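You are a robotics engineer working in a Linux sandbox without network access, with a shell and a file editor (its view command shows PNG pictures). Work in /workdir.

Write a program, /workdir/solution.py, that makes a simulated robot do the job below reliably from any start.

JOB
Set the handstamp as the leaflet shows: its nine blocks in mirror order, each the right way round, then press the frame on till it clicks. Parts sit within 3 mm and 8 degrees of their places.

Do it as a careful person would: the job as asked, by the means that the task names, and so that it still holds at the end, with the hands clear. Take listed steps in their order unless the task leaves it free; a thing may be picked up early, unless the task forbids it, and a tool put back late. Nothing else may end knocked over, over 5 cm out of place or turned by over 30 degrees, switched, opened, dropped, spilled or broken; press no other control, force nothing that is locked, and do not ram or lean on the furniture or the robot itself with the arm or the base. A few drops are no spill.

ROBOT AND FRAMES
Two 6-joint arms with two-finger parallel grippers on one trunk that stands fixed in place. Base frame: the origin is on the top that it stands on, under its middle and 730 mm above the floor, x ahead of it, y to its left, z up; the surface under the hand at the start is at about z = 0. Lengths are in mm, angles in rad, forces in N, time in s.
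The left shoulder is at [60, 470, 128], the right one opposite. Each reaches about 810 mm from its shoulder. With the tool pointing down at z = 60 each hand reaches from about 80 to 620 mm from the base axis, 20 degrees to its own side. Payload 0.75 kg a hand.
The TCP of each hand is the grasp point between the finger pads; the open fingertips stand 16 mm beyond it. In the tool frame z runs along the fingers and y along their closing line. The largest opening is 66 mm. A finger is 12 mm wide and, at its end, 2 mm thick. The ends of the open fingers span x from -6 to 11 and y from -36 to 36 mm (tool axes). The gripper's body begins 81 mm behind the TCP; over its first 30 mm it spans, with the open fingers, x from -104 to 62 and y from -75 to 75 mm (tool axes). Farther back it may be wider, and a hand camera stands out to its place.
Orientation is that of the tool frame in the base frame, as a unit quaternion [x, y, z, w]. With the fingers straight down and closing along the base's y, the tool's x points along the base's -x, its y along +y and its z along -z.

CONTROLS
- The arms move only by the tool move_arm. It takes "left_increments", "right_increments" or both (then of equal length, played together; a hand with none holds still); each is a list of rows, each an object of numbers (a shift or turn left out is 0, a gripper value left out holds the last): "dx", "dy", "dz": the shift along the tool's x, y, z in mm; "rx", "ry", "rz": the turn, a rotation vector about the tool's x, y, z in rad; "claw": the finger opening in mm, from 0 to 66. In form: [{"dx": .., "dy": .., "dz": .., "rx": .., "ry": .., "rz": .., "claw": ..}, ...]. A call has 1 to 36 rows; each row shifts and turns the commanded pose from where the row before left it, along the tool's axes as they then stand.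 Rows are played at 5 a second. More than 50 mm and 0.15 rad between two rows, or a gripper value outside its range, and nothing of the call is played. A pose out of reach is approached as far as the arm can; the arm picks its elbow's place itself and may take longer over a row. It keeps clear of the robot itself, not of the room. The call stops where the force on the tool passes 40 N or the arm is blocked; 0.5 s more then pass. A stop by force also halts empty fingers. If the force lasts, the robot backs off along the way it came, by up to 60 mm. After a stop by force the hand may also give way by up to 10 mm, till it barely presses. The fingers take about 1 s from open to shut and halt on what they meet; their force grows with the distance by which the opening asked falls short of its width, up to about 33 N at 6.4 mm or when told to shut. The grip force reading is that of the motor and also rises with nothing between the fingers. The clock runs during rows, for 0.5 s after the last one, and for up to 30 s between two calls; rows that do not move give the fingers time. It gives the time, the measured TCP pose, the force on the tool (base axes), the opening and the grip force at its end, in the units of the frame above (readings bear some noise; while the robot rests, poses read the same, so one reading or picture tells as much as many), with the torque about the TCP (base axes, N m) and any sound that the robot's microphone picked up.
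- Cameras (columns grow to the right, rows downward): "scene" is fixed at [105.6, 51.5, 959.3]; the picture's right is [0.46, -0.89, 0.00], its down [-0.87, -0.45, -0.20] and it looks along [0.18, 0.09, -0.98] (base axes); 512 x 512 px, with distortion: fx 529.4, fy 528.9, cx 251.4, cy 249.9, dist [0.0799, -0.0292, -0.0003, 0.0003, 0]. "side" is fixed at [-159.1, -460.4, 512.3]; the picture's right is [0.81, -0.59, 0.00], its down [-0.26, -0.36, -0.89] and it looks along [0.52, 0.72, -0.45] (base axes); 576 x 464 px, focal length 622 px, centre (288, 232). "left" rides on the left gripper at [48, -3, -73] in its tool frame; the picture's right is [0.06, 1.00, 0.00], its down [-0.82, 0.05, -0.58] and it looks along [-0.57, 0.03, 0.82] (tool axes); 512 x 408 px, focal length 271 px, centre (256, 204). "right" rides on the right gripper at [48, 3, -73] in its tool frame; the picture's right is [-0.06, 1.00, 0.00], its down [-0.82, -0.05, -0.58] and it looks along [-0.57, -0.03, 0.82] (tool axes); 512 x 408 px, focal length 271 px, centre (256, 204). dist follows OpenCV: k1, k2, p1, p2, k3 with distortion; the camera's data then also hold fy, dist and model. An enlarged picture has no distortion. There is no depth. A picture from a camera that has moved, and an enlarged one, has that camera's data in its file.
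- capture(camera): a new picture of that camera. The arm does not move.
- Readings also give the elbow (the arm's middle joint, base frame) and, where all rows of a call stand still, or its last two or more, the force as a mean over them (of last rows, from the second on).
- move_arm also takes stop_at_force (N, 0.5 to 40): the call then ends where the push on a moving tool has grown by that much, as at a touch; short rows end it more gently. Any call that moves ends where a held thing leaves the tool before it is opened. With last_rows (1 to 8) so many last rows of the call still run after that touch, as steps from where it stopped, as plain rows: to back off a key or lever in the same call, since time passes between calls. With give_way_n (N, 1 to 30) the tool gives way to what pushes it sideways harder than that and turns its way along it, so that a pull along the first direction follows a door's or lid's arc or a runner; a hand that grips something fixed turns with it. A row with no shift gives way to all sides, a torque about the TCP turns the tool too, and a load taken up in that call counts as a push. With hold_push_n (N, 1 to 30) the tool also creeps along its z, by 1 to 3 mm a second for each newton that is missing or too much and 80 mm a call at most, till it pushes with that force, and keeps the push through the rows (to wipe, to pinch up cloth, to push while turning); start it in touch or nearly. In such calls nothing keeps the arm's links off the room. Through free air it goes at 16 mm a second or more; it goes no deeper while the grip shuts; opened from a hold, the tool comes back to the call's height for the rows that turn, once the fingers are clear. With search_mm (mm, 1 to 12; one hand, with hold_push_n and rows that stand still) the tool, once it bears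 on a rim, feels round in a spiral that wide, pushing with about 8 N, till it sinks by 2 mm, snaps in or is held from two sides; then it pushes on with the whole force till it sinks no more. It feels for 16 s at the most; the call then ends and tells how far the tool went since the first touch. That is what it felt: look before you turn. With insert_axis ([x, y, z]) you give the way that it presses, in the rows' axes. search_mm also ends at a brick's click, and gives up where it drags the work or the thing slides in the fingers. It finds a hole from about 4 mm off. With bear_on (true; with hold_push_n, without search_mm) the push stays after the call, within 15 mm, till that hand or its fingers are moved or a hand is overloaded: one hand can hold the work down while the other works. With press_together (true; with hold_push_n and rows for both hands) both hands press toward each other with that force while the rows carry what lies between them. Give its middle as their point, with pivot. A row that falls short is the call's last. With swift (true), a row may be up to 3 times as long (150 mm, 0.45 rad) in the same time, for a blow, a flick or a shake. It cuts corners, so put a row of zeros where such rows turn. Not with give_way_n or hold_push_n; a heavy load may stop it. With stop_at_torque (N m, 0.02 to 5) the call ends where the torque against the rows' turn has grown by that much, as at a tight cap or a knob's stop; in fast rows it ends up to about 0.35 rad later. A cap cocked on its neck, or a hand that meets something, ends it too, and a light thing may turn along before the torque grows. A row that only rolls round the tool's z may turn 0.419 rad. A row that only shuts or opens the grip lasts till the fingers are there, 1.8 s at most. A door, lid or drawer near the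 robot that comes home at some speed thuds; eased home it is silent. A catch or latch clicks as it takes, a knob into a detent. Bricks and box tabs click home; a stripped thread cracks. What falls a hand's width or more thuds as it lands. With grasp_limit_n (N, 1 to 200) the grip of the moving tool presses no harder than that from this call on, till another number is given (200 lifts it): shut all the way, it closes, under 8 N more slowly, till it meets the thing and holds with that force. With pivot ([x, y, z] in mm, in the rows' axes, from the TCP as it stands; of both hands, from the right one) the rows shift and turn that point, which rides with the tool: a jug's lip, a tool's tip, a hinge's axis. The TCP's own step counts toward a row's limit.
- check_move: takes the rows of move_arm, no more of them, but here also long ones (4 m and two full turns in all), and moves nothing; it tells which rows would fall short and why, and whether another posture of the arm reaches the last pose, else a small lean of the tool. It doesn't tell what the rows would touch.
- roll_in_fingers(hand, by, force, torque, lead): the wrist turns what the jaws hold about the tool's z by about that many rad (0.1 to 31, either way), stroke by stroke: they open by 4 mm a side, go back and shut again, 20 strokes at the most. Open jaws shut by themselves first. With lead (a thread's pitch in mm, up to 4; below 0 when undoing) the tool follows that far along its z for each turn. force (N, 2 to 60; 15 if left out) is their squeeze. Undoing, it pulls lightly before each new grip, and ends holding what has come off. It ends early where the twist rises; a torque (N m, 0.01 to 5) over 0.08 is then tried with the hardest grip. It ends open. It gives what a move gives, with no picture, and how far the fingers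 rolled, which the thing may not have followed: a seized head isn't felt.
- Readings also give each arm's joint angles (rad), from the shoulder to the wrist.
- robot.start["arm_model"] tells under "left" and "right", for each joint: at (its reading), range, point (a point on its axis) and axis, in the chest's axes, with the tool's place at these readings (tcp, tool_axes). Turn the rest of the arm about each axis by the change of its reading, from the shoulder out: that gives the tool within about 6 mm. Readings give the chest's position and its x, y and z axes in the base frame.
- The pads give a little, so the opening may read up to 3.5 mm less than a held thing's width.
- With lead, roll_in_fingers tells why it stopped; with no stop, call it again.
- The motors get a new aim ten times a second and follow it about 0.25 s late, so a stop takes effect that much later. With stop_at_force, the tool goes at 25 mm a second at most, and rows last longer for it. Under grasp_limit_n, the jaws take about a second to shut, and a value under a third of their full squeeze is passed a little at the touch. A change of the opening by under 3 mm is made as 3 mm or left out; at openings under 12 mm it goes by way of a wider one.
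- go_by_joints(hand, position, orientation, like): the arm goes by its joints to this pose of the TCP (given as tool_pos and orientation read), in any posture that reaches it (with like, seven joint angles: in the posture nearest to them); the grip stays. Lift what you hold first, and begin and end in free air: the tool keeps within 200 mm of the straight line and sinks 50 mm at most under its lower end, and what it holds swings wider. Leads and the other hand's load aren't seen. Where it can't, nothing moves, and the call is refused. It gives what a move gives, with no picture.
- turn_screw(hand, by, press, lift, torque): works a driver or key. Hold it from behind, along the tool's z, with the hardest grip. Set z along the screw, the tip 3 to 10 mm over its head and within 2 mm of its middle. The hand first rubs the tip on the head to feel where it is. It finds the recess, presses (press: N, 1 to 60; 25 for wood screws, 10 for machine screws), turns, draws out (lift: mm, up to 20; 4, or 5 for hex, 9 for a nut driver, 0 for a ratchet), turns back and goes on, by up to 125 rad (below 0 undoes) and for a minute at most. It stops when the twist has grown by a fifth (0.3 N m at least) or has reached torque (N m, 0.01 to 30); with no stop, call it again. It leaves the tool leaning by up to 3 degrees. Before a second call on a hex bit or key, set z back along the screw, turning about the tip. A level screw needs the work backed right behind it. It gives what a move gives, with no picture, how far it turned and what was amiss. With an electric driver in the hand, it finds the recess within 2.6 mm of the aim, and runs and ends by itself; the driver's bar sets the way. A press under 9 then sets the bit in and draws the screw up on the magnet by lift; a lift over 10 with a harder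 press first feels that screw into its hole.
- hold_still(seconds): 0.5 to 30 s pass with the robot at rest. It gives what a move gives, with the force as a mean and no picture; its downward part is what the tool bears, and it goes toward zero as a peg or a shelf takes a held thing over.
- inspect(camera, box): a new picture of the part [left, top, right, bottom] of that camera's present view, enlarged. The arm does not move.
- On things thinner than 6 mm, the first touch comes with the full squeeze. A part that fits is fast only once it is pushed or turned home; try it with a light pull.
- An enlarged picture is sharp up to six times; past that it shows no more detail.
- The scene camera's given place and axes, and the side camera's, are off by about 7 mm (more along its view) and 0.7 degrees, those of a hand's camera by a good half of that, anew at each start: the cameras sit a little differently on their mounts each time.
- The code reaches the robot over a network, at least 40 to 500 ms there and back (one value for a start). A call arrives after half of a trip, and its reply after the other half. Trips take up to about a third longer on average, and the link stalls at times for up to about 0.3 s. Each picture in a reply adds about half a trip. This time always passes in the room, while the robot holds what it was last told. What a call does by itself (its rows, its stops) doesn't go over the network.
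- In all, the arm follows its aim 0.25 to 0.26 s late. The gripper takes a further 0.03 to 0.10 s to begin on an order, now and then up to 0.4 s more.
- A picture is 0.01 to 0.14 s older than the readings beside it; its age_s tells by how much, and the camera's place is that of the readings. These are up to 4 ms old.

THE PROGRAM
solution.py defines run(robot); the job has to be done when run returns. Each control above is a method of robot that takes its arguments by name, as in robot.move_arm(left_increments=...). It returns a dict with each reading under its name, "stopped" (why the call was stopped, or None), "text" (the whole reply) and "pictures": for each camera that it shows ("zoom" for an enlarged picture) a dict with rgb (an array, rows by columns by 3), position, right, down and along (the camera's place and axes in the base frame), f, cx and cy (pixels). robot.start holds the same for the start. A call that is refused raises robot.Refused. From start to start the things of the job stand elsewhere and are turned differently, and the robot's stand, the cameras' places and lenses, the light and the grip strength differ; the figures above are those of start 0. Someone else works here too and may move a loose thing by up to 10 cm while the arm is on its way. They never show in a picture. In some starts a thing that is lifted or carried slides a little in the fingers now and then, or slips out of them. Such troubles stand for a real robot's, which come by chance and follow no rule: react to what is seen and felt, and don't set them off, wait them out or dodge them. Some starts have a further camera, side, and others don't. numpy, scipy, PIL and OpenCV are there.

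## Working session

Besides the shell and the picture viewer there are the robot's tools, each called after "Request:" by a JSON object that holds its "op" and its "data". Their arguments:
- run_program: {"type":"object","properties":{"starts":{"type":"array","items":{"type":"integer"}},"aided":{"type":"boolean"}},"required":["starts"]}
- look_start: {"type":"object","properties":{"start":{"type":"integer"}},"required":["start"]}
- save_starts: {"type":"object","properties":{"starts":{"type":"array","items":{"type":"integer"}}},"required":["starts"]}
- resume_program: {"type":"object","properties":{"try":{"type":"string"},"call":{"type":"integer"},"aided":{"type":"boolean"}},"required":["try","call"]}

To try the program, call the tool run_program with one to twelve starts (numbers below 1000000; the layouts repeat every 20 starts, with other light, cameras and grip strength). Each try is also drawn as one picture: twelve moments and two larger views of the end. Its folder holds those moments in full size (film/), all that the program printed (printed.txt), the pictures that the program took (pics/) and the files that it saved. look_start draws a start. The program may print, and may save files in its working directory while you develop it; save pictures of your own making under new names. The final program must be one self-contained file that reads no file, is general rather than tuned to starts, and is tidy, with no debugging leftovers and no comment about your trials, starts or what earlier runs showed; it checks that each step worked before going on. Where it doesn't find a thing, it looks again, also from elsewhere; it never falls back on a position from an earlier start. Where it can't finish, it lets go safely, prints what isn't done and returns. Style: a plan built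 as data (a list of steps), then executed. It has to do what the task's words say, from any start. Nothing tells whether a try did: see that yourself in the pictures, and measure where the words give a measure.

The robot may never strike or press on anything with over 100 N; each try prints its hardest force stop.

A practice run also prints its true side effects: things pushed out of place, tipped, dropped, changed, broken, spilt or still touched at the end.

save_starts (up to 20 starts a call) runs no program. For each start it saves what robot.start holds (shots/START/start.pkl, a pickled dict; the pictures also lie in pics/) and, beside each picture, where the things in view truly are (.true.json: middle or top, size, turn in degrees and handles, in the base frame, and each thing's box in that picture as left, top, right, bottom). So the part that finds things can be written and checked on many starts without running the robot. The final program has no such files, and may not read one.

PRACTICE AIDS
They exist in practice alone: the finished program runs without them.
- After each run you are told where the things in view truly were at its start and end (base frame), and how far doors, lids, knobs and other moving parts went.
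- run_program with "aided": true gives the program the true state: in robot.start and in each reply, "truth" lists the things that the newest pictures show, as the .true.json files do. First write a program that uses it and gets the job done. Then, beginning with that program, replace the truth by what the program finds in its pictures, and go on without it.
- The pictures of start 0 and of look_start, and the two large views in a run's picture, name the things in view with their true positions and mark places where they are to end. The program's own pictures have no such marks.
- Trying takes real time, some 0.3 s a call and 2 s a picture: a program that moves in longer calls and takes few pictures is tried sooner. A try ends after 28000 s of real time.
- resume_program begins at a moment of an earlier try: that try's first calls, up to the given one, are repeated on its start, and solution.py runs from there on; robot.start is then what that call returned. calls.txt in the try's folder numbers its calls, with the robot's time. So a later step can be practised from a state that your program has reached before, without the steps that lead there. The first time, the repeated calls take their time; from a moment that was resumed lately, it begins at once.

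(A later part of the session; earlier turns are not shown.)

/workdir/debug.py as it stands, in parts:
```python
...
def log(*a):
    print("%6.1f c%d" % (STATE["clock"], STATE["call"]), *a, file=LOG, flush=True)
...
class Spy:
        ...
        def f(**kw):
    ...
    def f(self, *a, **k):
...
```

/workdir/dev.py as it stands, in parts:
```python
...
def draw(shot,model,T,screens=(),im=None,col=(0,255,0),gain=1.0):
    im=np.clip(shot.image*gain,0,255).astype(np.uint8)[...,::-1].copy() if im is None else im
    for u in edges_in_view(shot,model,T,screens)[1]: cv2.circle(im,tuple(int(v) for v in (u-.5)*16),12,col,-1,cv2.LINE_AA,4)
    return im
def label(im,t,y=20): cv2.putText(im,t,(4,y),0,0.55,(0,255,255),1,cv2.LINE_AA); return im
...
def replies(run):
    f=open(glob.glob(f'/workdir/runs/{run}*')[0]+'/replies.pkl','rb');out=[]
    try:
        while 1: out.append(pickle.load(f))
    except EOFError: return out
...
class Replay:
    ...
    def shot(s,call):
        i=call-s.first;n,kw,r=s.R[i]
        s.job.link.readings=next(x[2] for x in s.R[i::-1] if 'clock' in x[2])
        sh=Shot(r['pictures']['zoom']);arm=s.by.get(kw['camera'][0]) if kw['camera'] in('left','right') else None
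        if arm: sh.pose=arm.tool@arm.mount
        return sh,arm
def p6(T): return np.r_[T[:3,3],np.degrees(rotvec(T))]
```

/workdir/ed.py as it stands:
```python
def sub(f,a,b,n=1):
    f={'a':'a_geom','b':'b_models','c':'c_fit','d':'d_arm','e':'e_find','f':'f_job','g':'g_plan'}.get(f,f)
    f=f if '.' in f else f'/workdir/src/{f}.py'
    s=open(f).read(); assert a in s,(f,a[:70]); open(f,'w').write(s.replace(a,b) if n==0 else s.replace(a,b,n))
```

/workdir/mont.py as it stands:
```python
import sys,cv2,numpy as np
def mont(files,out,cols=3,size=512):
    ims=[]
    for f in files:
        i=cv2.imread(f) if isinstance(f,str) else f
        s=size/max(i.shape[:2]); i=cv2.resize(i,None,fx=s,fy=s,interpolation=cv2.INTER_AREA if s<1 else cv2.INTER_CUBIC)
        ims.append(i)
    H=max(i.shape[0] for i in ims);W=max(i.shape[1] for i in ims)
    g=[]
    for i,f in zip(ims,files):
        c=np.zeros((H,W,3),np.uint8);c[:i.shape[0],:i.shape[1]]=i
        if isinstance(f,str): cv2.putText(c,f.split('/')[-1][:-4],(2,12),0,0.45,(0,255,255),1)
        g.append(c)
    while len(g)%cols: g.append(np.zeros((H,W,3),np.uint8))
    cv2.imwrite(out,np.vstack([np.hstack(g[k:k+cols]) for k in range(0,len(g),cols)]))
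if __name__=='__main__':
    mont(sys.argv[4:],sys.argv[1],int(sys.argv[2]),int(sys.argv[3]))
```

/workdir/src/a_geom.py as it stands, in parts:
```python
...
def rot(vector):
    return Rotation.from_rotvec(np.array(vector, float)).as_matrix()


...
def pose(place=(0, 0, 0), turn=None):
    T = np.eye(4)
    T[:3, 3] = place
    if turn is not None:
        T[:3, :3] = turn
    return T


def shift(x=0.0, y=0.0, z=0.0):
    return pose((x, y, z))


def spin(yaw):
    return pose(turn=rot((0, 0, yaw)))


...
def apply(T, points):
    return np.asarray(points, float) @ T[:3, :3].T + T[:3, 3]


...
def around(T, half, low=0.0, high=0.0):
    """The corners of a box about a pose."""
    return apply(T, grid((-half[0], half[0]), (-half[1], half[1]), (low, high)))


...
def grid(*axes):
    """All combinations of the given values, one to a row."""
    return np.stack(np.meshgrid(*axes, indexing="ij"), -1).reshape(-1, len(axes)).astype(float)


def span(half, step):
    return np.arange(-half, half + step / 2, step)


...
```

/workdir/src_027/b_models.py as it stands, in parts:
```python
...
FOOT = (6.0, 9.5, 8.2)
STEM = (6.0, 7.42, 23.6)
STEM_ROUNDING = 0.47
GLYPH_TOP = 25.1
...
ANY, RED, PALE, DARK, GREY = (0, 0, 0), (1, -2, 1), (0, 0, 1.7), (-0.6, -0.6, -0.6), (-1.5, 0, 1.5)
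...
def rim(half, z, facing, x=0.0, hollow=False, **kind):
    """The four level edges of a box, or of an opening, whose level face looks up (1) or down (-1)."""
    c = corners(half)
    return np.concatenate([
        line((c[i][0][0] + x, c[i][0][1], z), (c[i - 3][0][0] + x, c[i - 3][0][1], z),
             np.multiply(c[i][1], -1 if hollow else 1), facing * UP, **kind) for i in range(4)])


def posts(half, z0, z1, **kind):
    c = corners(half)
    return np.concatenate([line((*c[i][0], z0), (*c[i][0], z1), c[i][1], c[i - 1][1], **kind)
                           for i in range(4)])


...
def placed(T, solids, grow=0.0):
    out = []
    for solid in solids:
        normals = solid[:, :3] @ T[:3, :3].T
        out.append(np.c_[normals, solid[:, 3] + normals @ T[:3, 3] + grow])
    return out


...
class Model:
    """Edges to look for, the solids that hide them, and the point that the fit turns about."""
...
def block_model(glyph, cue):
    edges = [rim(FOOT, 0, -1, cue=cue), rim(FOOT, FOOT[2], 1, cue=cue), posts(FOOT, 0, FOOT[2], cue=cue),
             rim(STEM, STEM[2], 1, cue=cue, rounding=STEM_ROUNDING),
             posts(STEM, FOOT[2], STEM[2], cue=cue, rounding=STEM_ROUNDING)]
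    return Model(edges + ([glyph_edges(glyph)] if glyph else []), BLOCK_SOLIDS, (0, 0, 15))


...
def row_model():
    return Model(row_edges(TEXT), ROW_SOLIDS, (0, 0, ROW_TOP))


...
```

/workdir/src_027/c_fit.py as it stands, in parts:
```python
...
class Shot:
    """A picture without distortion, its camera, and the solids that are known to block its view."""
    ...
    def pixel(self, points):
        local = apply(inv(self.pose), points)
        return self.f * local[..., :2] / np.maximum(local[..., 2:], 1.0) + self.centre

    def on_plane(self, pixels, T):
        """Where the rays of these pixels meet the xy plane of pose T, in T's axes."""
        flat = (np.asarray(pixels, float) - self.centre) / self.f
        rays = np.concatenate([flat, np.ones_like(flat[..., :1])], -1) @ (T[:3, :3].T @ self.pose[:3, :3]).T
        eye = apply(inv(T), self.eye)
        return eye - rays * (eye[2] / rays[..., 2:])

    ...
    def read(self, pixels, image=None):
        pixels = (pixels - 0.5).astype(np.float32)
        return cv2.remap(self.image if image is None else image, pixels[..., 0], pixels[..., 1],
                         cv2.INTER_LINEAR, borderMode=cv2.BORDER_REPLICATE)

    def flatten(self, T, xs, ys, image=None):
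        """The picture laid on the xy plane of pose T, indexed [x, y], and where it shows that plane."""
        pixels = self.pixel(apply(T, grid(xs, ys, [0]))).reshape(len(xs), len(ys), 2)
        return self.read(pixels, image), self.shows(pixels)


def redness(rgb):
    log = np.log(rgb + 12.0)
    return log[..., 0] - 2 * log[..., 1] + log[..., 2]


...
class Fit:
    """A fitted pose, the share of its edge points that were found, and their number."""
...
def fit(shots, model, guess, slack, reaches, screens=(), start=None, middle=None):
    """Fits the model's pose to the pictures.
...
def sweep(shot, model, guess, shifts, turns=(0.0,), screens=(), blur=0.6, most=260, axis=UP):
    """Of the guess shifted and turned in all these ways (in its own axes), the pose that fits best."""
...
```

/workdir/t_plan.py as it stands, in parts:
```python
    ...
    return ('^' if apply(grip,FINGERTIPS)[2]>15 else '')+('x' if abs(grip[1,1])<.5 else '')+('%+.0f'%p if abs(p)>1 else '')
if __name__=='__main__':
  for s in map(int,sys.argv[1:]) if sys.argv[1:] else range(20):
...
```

View /workdir/v/a.png

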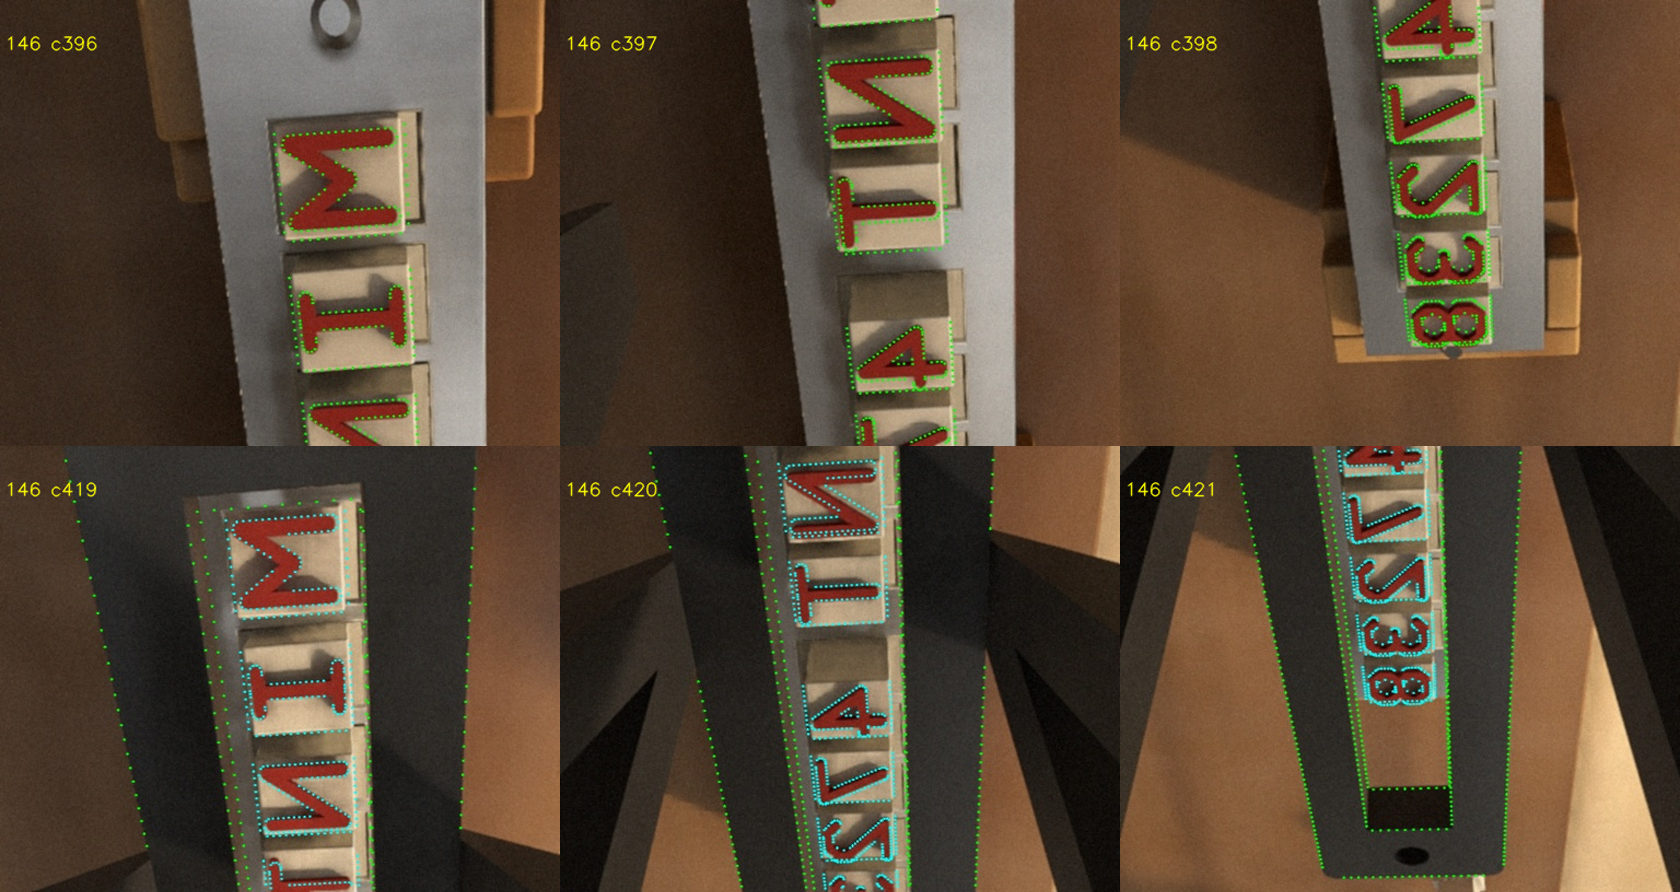

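```bash
cd /workdir; cat > e9.py <<'EOF'
from ed import sub
sub('f','''        holder, model = self.holder_for[arm], row_model()
        rough = holder
        if search:
            rough = sweep(shots[1], model, holder, grid(span(search, 0.7), span(search, 0.7), span(4, 2)),
                          span(0.02, 0.02), screens)
        seen = fit(shots, model, holder, (4, 4, 3, 0.005, 0.01, 0.03), (2, 1.2, 0.7, 0.5), screens, rough)
        if seen.red < 0.5:
''','''        """Finds the holder by the row of blocks in it."""
        holder, model, seen = self.holder_for[arm], row_model(), Fit(None)
        across = span(max(search, 2.1), 0.7)
        for heights in (span(4, 2) if search else [0], [-3], [3]):
            rough = sweep(shots[1], model, holder, grid(across, across, heights), span(0.02, 0.02), screens)
            other = fit(shots, model, holder, (4, 4, 3, 0.005, 0.01, 0.03), (2, 1.2, 0.7, 0.5), screens, rough)
            seen = other if other.red > seen.red + 0.03 else seen
            if seen.red > 0.78:
                break
        if seen.red < 0.5:
''')
sub('b','''BLOCK_SOLIDS = [''','''    def moved(self, T):
        edges = self.edges.copy()
        edges["at"] = apply(T, edges["at"])
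        for name in ("way", "a", "b"):
            edges[name] = edges[name] @ T[:3, :3].T
        return Model([edges], placed(T, self.solids), apply(T, self.middle))


BLOCK_SOLIDS = [''')
sub('b','''blend


    def moved''','''blend

    def moved''')
EOF
python3 e9.py
cat > t_fall.py <<'EOF'
from dev import *
import time
def fallen_models(cue):
    edges=[rim(FOOT,0,-1,cue=cue,crease=0.3),rim(FOOT,FOOT[2],1,cue=cue,crease=0.3),posts(FOOT,0,FOOT[2],cue=cue),
           rim(STEM,STEM[2],1,cue=cue,rounding=STEM_ROUNDING),posts(STEM,FOOT[2],STEM[2],cue=cue,rounding=STEM_ROUNDING)]
    m=Model(edges,BLOCK_SOLIDS,(0,0,15))
    for yaw,tilt in ((0,0),(np.pi/2,0.134)):
        T=pose(turn=rot((0,np.pi/2+tilt,0)))@spin(yaw)@shift(z=-15)
        yield m.moved(shift(z=-around(T,FOOT,0,FOOT[2])[:,2].min())@T)
def fit_fallen(shot,guess,reach,turn,cue):
    fits=[]
    for model in fallen_models(cue):
        rough=sweep(shot,model,guess,grid(span(reach,1.5),span(reach,1.5),[0]),span(turn,0.17),blur=1,most=100)
        fits.append(fit([shot],model,rough,(5,5,8,.04,.04,.15),(2.5,1.5,.9,.5)));fits[-1].model=model
    return fits
if __name__=='__main__':
  ims=[]
  for run,cases in (('023_start109',[(133,221,-34,60),(238,218,-1,60),(273,286,261,10),(346,225,-138,10)]),('023_start116',[(139,283,-22,60),(184,340,87,10),(258,238,-42,10),(258,283,-22,60)])):
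    R=replies(run)
    for c,x,y,z in cases:
        sh=Shot(R[c][2]['pictures']['zoom'])
        for cue in (PALE,ANY):
            t=time.time();fs=fit_fallen(sh,shift(x,y,z),21,np.pi,cue);b=max(fs,key=lambda f:f.found)
            print(run,c,cue,['%.2f/%d'%(f.found,f.count) for f in fs],p6(b.pose),'%.1f'%(time.time()-t))
            ims.append(label(draw(sh,b.model,b.pose),'%d %.2f'%(c,b.found)))
  mont(ims,'v/a.png',4,420)
EOF
python3 t_fall.py
```

```text
023_start109 133 (0, 0, 1.7) ['0.58/53', '0.56/83'] [217.37 -31.72  51.53  -2.23  -0.23   0.81] 1.1
023_start109 133 (0, 0, 0) ['0.51/53', '0.44/67'] [216.26 -30.18  65.56   0.29  -3.27  -0.07] 1.0
023_start109 238 (0, 0, 1.7) ['0.54/50', '0.50/60'] [207.77  15.44  54.02   0.01  -0.14  -0.93] 1.1
023_start109 238 (0, 0, 0) ['0.55/85', '0.54/63'] [207.27   1.71  55.51  -0.03   1.06  -1.62] 1.1
023_start109 273 (0, 0, 1.7) ['0.72/110', '0.41/63'] [281.71 258.98  21.41  -0.3    5.94 -39.31] 1.1
023_start109 273 (0, 0, 0) ['0.72/110', '0.49/75'] [281.71 258.97  21.43  -0.39   5.86 -39.32] 1.1
023_start109 346 (0, 0, 1.7) ['0.55/76', '0.69/68'] [ 223.75 -139.81    3.1     3.4     7.52   88.52] 1.1
023_start109 346 (0, 0, 0) ['0.68/94', '0.66/52'] [ 224.67 -146.31  -18.37    1.87   -1.14   86.95] 1.1
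023_start116 139 (0, 0, 1.7) ['0.59/82', '0.43/41'] [284.1  -16.76  54.37  -7.19   0.67 104.5 ] 1.1
023_start116 139 (0, 0, 0) ['0.84/116', '0.50/55'] [283.05 -12.19  60.62   4.61  -3.71 104.07] 1.2
023_start116 184 (0, 0, 1.7) ['0.24/25', '0.73/112'] [347.16  90.51  19.89   2.36   3.81 -36.97] 1.1
023_start116 184 (0, 0, 0) ['0.32/33', '0.80/123'] [347.19  90.51  19.97   2.25   3.62 -36.89] 1.1
023_start116 258 (0, 0, 1.7) ['0.72/83', '0.60/64'] [236.18 -34.87   6.61   6.57   3.22 130.04] 1.2
023_start116 258 (0, 0, 0) ['0.71/92', '0.63/62'] [235.95 -35.05   6.71   6.68   4.85 130.49] 1.2
023_start116 258 (0, 0, 1.7) ['0.83/92', '0.60/76'] [284.51 -14.63  55.14 -11.18  -5.18 103.55] 1.2
023_start116 258 (0, 0, 0) ['0.85/116', '0.62/79'] [280.78 -11.72  61.74   2.45  -7.5  105.04] 1.2
```

View /workdir/v/a.png

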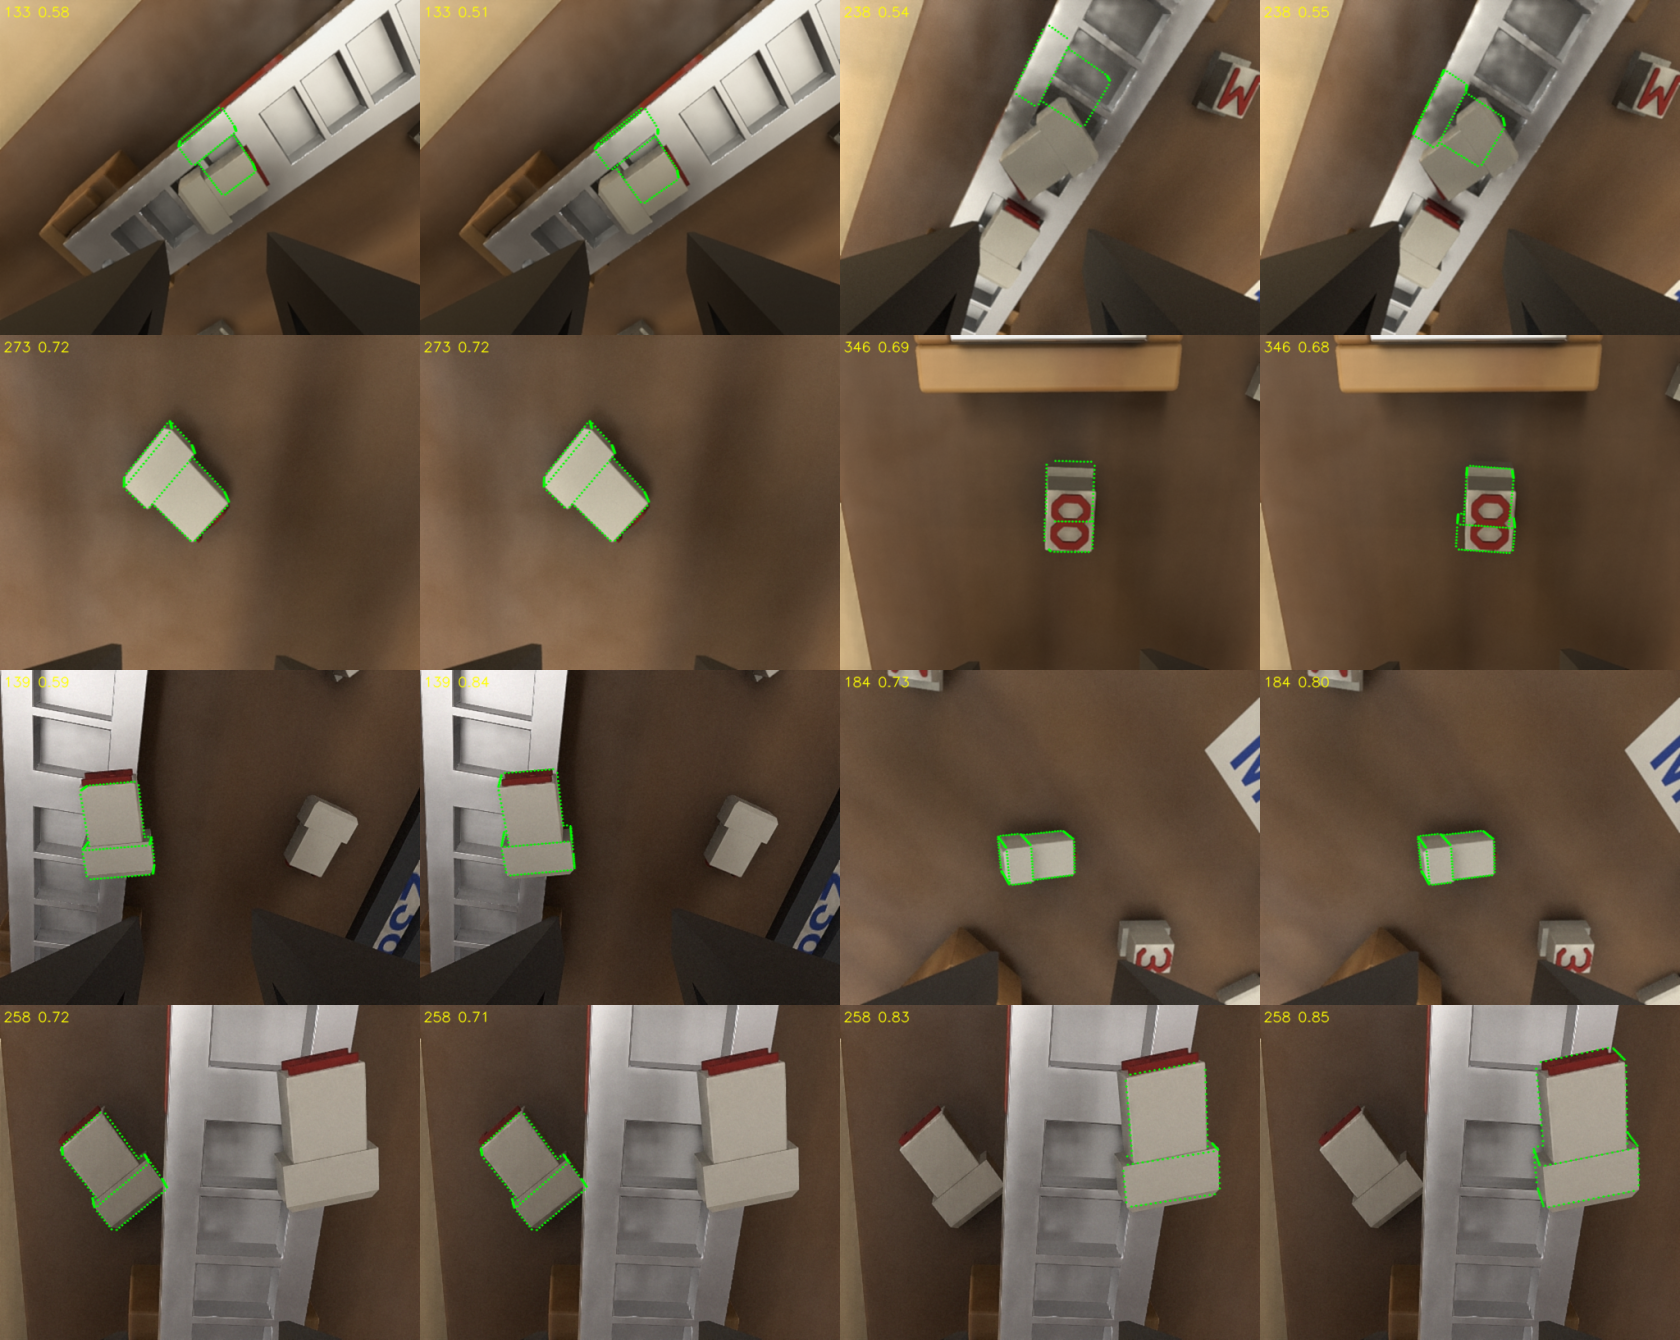

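```bash
cd /workdir; cat > t_fall.py <<'EOF'
from dev import *
import time
def fallen_models():
    m=block_model(None,ANY)
    for yaw,tilt in ((0,0),(np.pi/2,0.134)):
        T=pose(turn=rot((0,np.pi/2+tilt,0)))@spin(yaw)@shift(z=-15)
        yield m.moved(shift(z=-around(T,FOOT,0,FOOT[2])[:,2].min())@T)
def hue(shot):
    s=copy.copy(shot);log=np.log(shot.image+12);s.image=np.repeat((100*np.exp(1.5*(log[...,2]-log[...,0])))[...,None],3,-1);return s
def fit_fallen(shot,guess,reach,turn):
    fits=[]
    for model in fallen_models():
        rough=sweep(shot,model,guess,grid(span(reach,1.5),span(reach,1.5),[0]),span(turn,0.17),blur=1,most=100)
        fits.append(fit([shot],model,rough,(5,5,8,.04,.04,.15),(2.5,1.5,.9,.5)));fits[-1].model=model
    return fits
if __name__=='__main__':
  ims=[]
  for run,cases in (('023_start109',[(133,221,-34,60),(238,218,-1,60),(273,286,261,10),(346,225,-138,10)]),('023_start116',[(139,283,-22,60),(184,340,87,10),(258,238,-42,10),(258,283,-22,60)])):
    R=replies(run)
    for c,x,y,z in cases:
        sh=hue(Shot(R[c][2]['pictures']['zoom']))
        t=time.time();fs=fit_fallen(sh,shift(x,y,z),21,np.pi);b=max(fs,key=lambda f:f.found)
        print(run,c,['%.2f/%d'%(f.found,f.count) for f in fs],p6(b.pose),'%.1f'%(time.time()-t))
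        ims.append(label(draw(sh,b.model,b.pose,gain=1.8),'%d %.2f'%(c,b.found)))
  mont(ims,'v/a.png',4,420)
EOF
python3 t_fall.py
```

```text
023_start109 133 ['0.35/38', '0.44/35'] [210.5  -28.19  56.66   0.8    6.15 178.88] 1.0
023_start109 238 ['0.39/40', '0.43/42'] [224.29 -23.04  53.45  -1.34  -1.78 141.67] 1.0
023_start109 273 ['0.87/107', '0.55/69'] [281.77 259.16  22.44  -0.52   5.58 -39.35] 1.0
023_start109 346 ['0.42/48', '0.71/60'] [ 224.11 -136.64   10.54    1.38    0.81   88.51] 1.0
023_start116 139 ['0.67/80', '0.52/51'] [283.08 -11.76  65.     4.14  -1.79 103.03] 1.0
023_start116 184 ['0.55/48', '0.78/97'] [347.6   90.77  22.13   1.58   2.41 -36.61] 0.9
023_start116 258 ['0.82/80', '0.70/82'] [236.27 -34.75   6.84   5.87   2.74 130.15] 1.0
023_start116 258 ['0.70/73', '0.61/60'] [282.54 -14.92  56.31  -0.17  -0.24 104.52] 1.1
```

View /workdir/v/a.png

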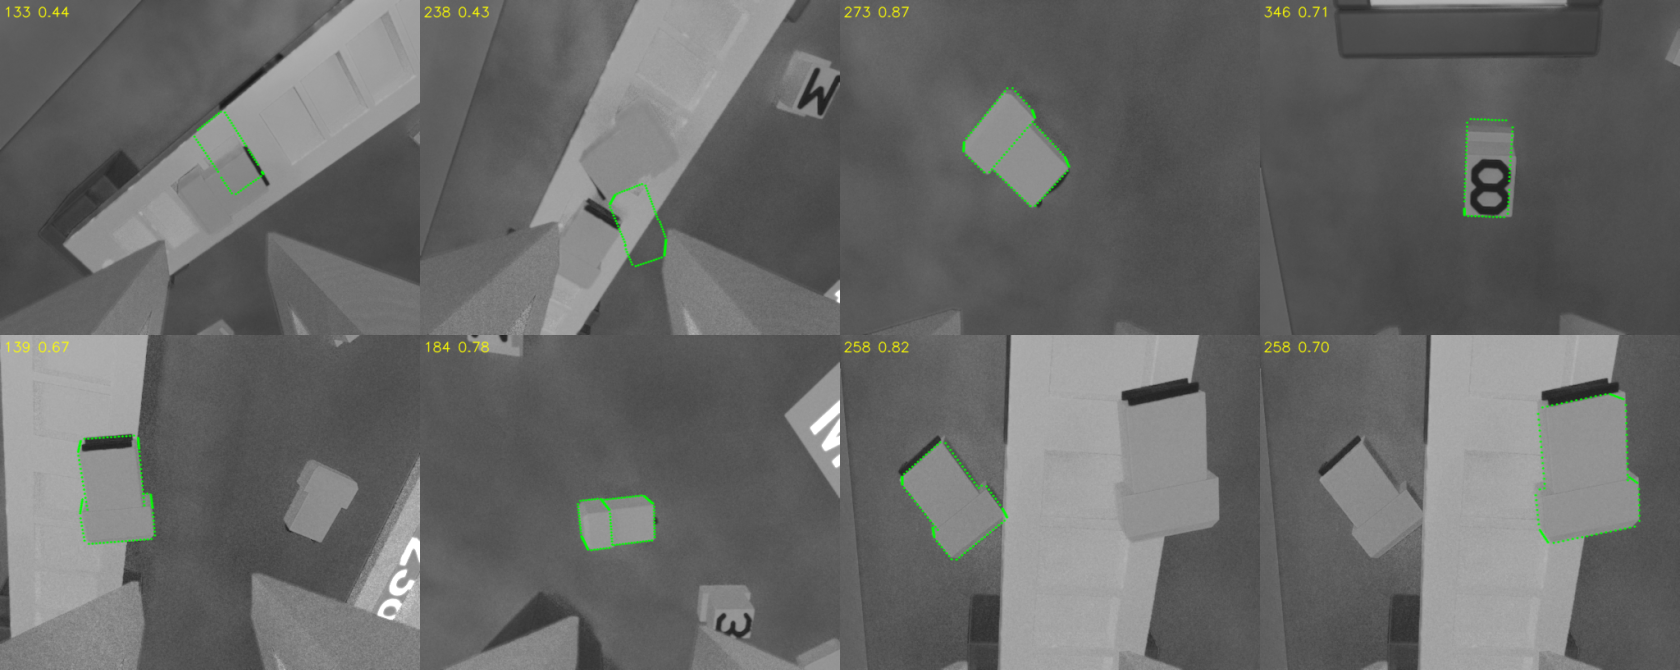

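```bash
cd /workdir; cat > e9.py <<'EOF'
from ed import sub
sub('b','''def glyph_model(glyph):''','''def fallen_models():
    """A block on its wide side and one on its narrow side, each with its head toward x."""
    for yaw, tilt in ((0, 0), (np.pi / 2, np.arctan2(FOOT[1] - STEM[1], STEM[2] - FOOT[2]))):
        T = pose(turn=rot((0, np.pi / 2 + tilt, 0))) @ spin(yaw) @ shift(z=-FALLEN_MIDDLE)
        yield block_model(None, PALE).moved(shift(z=-around(T, FOOT, 0, FOOT[2])[:, 2].min()) @ T)


def glyph_model(glyph):''')
sub('b','''STROKE = 0.84''','''FALLEN_MIDDLE = 15.0    # the origin of one that lies on its side is on the ground, this far from its sole
STROKE = 0.84''')
sub('e','''class Bench:''','''def fit_fallen(shot, plane, halves):
    """The best fit of a block that lies on its side within so many mm of a pose, where it shows as a patch of one hue."""
    log = np.log(cv2.GaussianBlur(shot.image, (0, 0), 1) + 12)
    xs, ys, patches, best = span(halves[0], 0.5), span(halves[1], 0.5), copy.copy(shot), Fit(None)
    head = grid(GLYPH_TOP - FALLEN_MIDDLE + span(1, 0.5), span(6, 0.5), (6, 9, 12))
    for hue in np.arange(-0.45, 0.15, 0.05):
        patches.image = np.dstack([100 * np.exp(-((log[..., 2] - log[..., 0] - float(hue)) / 0.08) ** 2)] * 3)
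        flat, seen = patches.flatten(plane @ shift(z=10), xs, ys)
        mask = cv2.morphologyEx(np.uint8(seen & (flat[..., 0] > 50)), cv2.MORPH_OPEN, np.ones((11, 11)))
        _, _, sizes, middles = cv2.connectedComponentsWithStats(mask)
        middles = middles[abs(sizes[:, cv2.CC_STAT_AREA] / 4 - 450) < 220].astype(int)
        for (j, i), model, yaw in itertools.product(middles, fallen_models(), (0, np.pi)):
            rough = sweep(patches, model, plane @ shift(xs[i], ys[j]) @ spin(yaw),
                          grid(span(4.5, 1.5), span(4.5, 1.5), [0]), span(np.pi / 2, 0.17), blur=1, most=100)
            seen = fit([patches], model, rough, (5, 5, 8, 0.03, 0.03, 0.15), (2.5, 1.5, 0.9))
            seen.found += 0.15 * (redness(shot.read(shot.pixel(apply(seen.pose, head))[None])).max() > 0.5)
            seen.model, seen.hue = model, hue
            best = max(best, seen, key=lambda f: f.found)
    return best


class Bench:''')
EOF
python3 e9.py
cat > t_fall.py <<'EOF'
from dev import *
import time
ims=[]
def show(sh,b,c,t):
    print(c,'%.2f/%d'%(b.found,b.count),(p6(b.pose),round(b.hue,2)) if b.found else '','%.1fs'%(time.time()-t))
    if b.found: ims.append(label(draw(sh,b.model,b.pose),'%d %.2f'%(c,b.found)))
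if len(sys.argv)<2:
  for run,cases in (('023_start109',[(133,221,-34,60),(238,218,-1,60),(273,286,261,10),(346,225,-138,10)]),('023_start116',[(139,283,-22,60),(184,340,87,10),(258,238,-42,10),(258,283,-22,60)])):
    R=replies(run)
    for c,x,y,z in cases:
        sh=Shot(R[c][2]['pictures']['zoom'])
        t=time.time();show(sh,fit_fallen(sh,shift(x,y,z),(35,35)),c,t)
else:
  for run,a in (('023_start109',346),('023_start116',369)):
    R=replies(run)
    for c in range(a+1,a+22):
        if c<len(R) and R[c][0]=='inspect' and R[c][1]['camera']=='scene':
            sh=Shot(R[c][2]['pictures']['zoom']);w=R[c][1]['box'][2]-R[c][1]['box'][0]
            if w>250: continue
            for z in (10,60):
                mid=sh.on_plane(sh.centre*0+sh.size/2,shift(z=z))
                t=time.time();b=fit_fallen(sh,shift(mid[0],mid[1],z),(100,100))
                if b.found>.5 and z==10: show(sh,b,c,t)
                elif b.found: print('   ',c,z,'%.2f'%b.found,p6(b.pose))
mont(ims,'v/%s.png'%('a' if len(sys.argv)<2 else 'b'),4,420)
EOF
python3 t_fall.py;python3 t_fall.py s
```

```text
133 0.86/74 (array([218.7 , -30.51,  76.99,  -2.47,   1.24,  88.02]), np.float64(-0.25)) 0.7s
238 0.85/86 (array([ 206.9 ,   -3.27,   74.15,    0.77,    1.16, -112.86]), np.float64(-0.2)) 1.4s
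273 1.05/111 (array([281.66, 259.38,  23.78,  -0.97,   5.02, -39.39]), np.float64(-0.2)) 0.5s
346 0.56/55 (array([ 223.66, -122.41,   11.22,   -1.25,    0.73,   90.09]), np.float64(-0.4)) 0.2s
139 0.91/81 (array([284.01, -16.77,  55.05,  -7.87,   0.66, 104.72]), np.float64(-0.15)) 0.6s
184 0.95/100 (array([346.96,  90.17,  18.87,   2.17,   3.54, -36.89]), np.float64(-0.1)) 0.5s
258 1.03/93 (array([235.82, -35.94,   2.38,   0.31,   7.  , 130.78]), np.float64(-0.15)) 0.7s
258 0.97/86 (array([282.65, -15.15,  55.24,   1.69,   0.85, 104.84]), np.float64(-0.15)) 0.5s
350 0.81/72 (array([ 217.87,   -4.94,   38.84,   -5.67,    1.54, -113.37]), np.float64(-0.25)) 1.9s
    350 60 0.97 [ 216.02   -7.55   61.59   -1.59    1.27 -113.75]
351 0.80/80 (array([221.21, -33.75,  40.51,   0.93,   2.89,  86.44]), np.float64(-0.25)) 2.0s
    351 60 0.99 [ 215.83   -7.73   63.48   -1.11    1.07 -113.52]
352 0.98/85 (array([287.83, 256.75,  10.8 ,  -1.07,  -2.4 , -39.66]), np.float64(-0.2)) 0.8s
    352 60 0.98 [277.82 232.84  68.26  -2.96   0.   -38.62]
353 0.97/84 (array([285.75, 251.69,  22.91,  -3.21,  -1.58, -39.38]), np.float64(-0.25)) 1.1s
    353 60 0.95 [276.75 229.89  74.58  -5.02  -0.26 -38.12]
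354 1.12/62 (array([127.51, 110.57,  10.77,   1.47,  -0.92, -92.88]), np.float64(-0.2)) 1.0s
    354 60 1.12 [127.46 101.39  50.89   3.01   3.57 -92.54]
    355 10 0.46 [338.55  59.4   10.45   0.83  -0.86  99.93]
    355 60 0.48 [328.1   49.23  59.79  -3.82  -0.3   99.67]
356 0.82/73 (array([ 217.37,   -5.07,   43.16,   -6.61,    3.78, -113.58]), np.float64(-0.2)) 1.8s
    356 60 0.99 [ 215.74   -7.89   64.5    -1.31    1.26 -113.21]
357 0.56/70 (array([368.35, -90.73,   9.16,   1.03,  -0.34,  -0.45]), np.float64(-0.25)) 1.0s
    357 60 0.59 [356.1  -91.36  60.76   0.14  -0.41 179.61]
358 0.60/75 (array([ 217.52, -120.1 ,    4.22,    0.51,   -0.03,    0.11]), np.float64(-0.4)) 1.1s
    358 60 0.57 [ 182.69 -137.08   67.82   -0.97   -0.16   24.76]
359 0.59/74 (array([367.82, -90.76,  11.3 ,   1.18,   0.04,  -0.4 ]), np.float64(-0.25)) 0.9s
    359 60 0.55 [ 285.49 -127.14   62.04    1.02    0.54   22.35]
    360 10 0.49 [ 254.95 -291.64   14.      0.79   -0.95   75.07]
    360 60 0.59 [ 247.21 -281.23   67.37    0.5    -0.04   75.57]
    361 10 0.40 [ 250.01 -286.29   10.88    2.01   -0.9   -76.81]
    361 60 0.42 [ 250.06 -284.36   55.88   -1.12   -1.95  165.16]
363 0.57/63 (array([367.3 , -90.67,  13.63,   1.51,   0.24,  -0.4 ]), np.float64(-0.25)) 0.7s
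    363 60 0.66 [356.61 -91.37  59.8   -1.07   1.66 179.71]
365 0.85/76 (array([ 217.35,   -4.93,   42.88,   -6.39,    4.1 , -113.45]), np.float64(-0.2)) 1.7s
    365 60 0.94 [ 215.85   -7.76   63.29   -1.27    1.15 -113.48]
366 0.82/73 (array([ 217.35,   -5.05,   42.94,   -6.72,    3.4 , -113.85]), np.float64(-0.2)) 1.8s
    366 60 0.97 [ 215.82   -7.74   63.55   -1.29    1.3  -113.56]
367 0.97/84 (array([285.67, 251.65,  23.16,  -2.93,  -1.97, -39.73]), np.float64(-0.25)) 0.8s
    367 60 1.01 [277.54 232.16  69.7   -3.31   0.04 -38.15]
373 1.06/70 (array([232.67, -37.98,   2.72,  -2.02,  -5.39, 129.73]), np.float64(-0.1)) 2.7s
    373 60 0.99 [ 333.37  -31.8    71.94   -7.55    2.14 -104.77]
374 1.09/72 (array([ 358.24,  -31.53,   -0.67,    6.38,  -15.05, -103.72]), np.float64(-0.1)) 3.1s
    374 60 0.99 [225.59 -37.99  41.18  -7.03  -7.91 129.18]
    375 10 0.47 [ 349.84  246.52   13.14   -0.53   -1.29 -106.32]
    375 60 0.53 [ 338.51  238.14   53.26    2.65    0.09 -106.67]
376 0.70/45 (array([432.54, 322.06,   2.54,   8.  ,  -9.  , -90.13]), np.float64(-0.15)) 1.6s
    376 60 0.61 [413.86 312.1   57.54 -11.04 -10.59  89.37]
377 0.81/83 (array([333.6 ,  85.92,  15.09,   0.74,   1.83, -40.17]), np.float64(-0.15)) 1.3s
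    377 60 0.81 [323.73  82.88  50.63   2.81   1.91 -39.5 ]
378 0.84/86 (array([338.75,  89.94,   4.36,  13.79,  -2.92, -43.88]), np.float64(-0.1)) 1.0s
    378 60 0.76 [323.9   82.91  50.15   2.79   1.83 -39.68]
379 1.10/73 (array([ 357.77,  -31.51,    0.99,    7.2 ,  -14.99, -103.5 ]), np.float64(-0.1)) 2.5s
    379 60 1.07 [221.88 -38.89  54.33  -2.65   0.77 128.86]
380 1.10/73 (array([ 357.74,  -31.55,    1.34,    7.36,  -15.37, -103.3 ]), np.float64(-0.1)) 1.4s
    380 60 0.98 [ 334.06  -31.86   69.6    -7.52    1.79 -105.01]
381 0.58/55 (array([187.73, -77.08,   5.22,   1.03,  -0.73, -94.37]), np.float64(-0.45)) 0.9s
    381 60 0.66 [229.73 -57.62  60.06   1.64   1.68 -91.52]
382 0.69/52 (array([ 401.3 , -114.27,   -1.78,   -9.87,  -10.52,   84.44]), np.float64(-0.45)) 1.6s
    382 60 0.81 [ 381.54 -102.75   63.36   16.36   -9.84  -94.35]
383 0.52/51 (array([ 230.22, -251.01,    6.32,    0.48,   -2.42,   83.15]), np.float64(-0.4)) 0.7s
    383 60 0.52 [ 200.55 -216.83   58.73    0.89   -2.96  -90.74]
384 0.56/55 (array([ 300.44, -354.54,    9.78,    1.  ,   -0.63, -175.73]), np.float64(-0.45)) 0.6s
    384 60 0.50 [ 288.98 -342.5    56.13    4.97    3.34 -173.52]
386 1.06/70 (array([ 357.66,  -31.53,    1.47,    7.04,  -14.57, -103.47]), np.float64(-0.1)) 1.4s
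    386 60 0.96 [ 333.85  -31.89   70.6    -7.42    1.69 -104.75]
388 1.09/72 (array([ 357.48,  -31.47,    1.83,    6.79,  -14.08, -103.27]), np.float64(-0.1)) 2.6s
    388 60 0.99 [225.4  -38.02  41.77  -6.89  -7.12 129.  ]
389 1.10/73 (array([ 357.88,  -31.51,    0.83,    7.26,  -14.94, -103.36]), np.float64(-0.1)) 2.7s
    389 60 0.99 [ 333.95  -31.83   70.11   -7.51    1.93 -104.77]
    390 10 0.49 [170.08 356.13  13.88  -0.41  -1.24 -91.61]
    390 60 0.48 [336.37 248.19  60.41   0.02   1.45  32.5 ]
```

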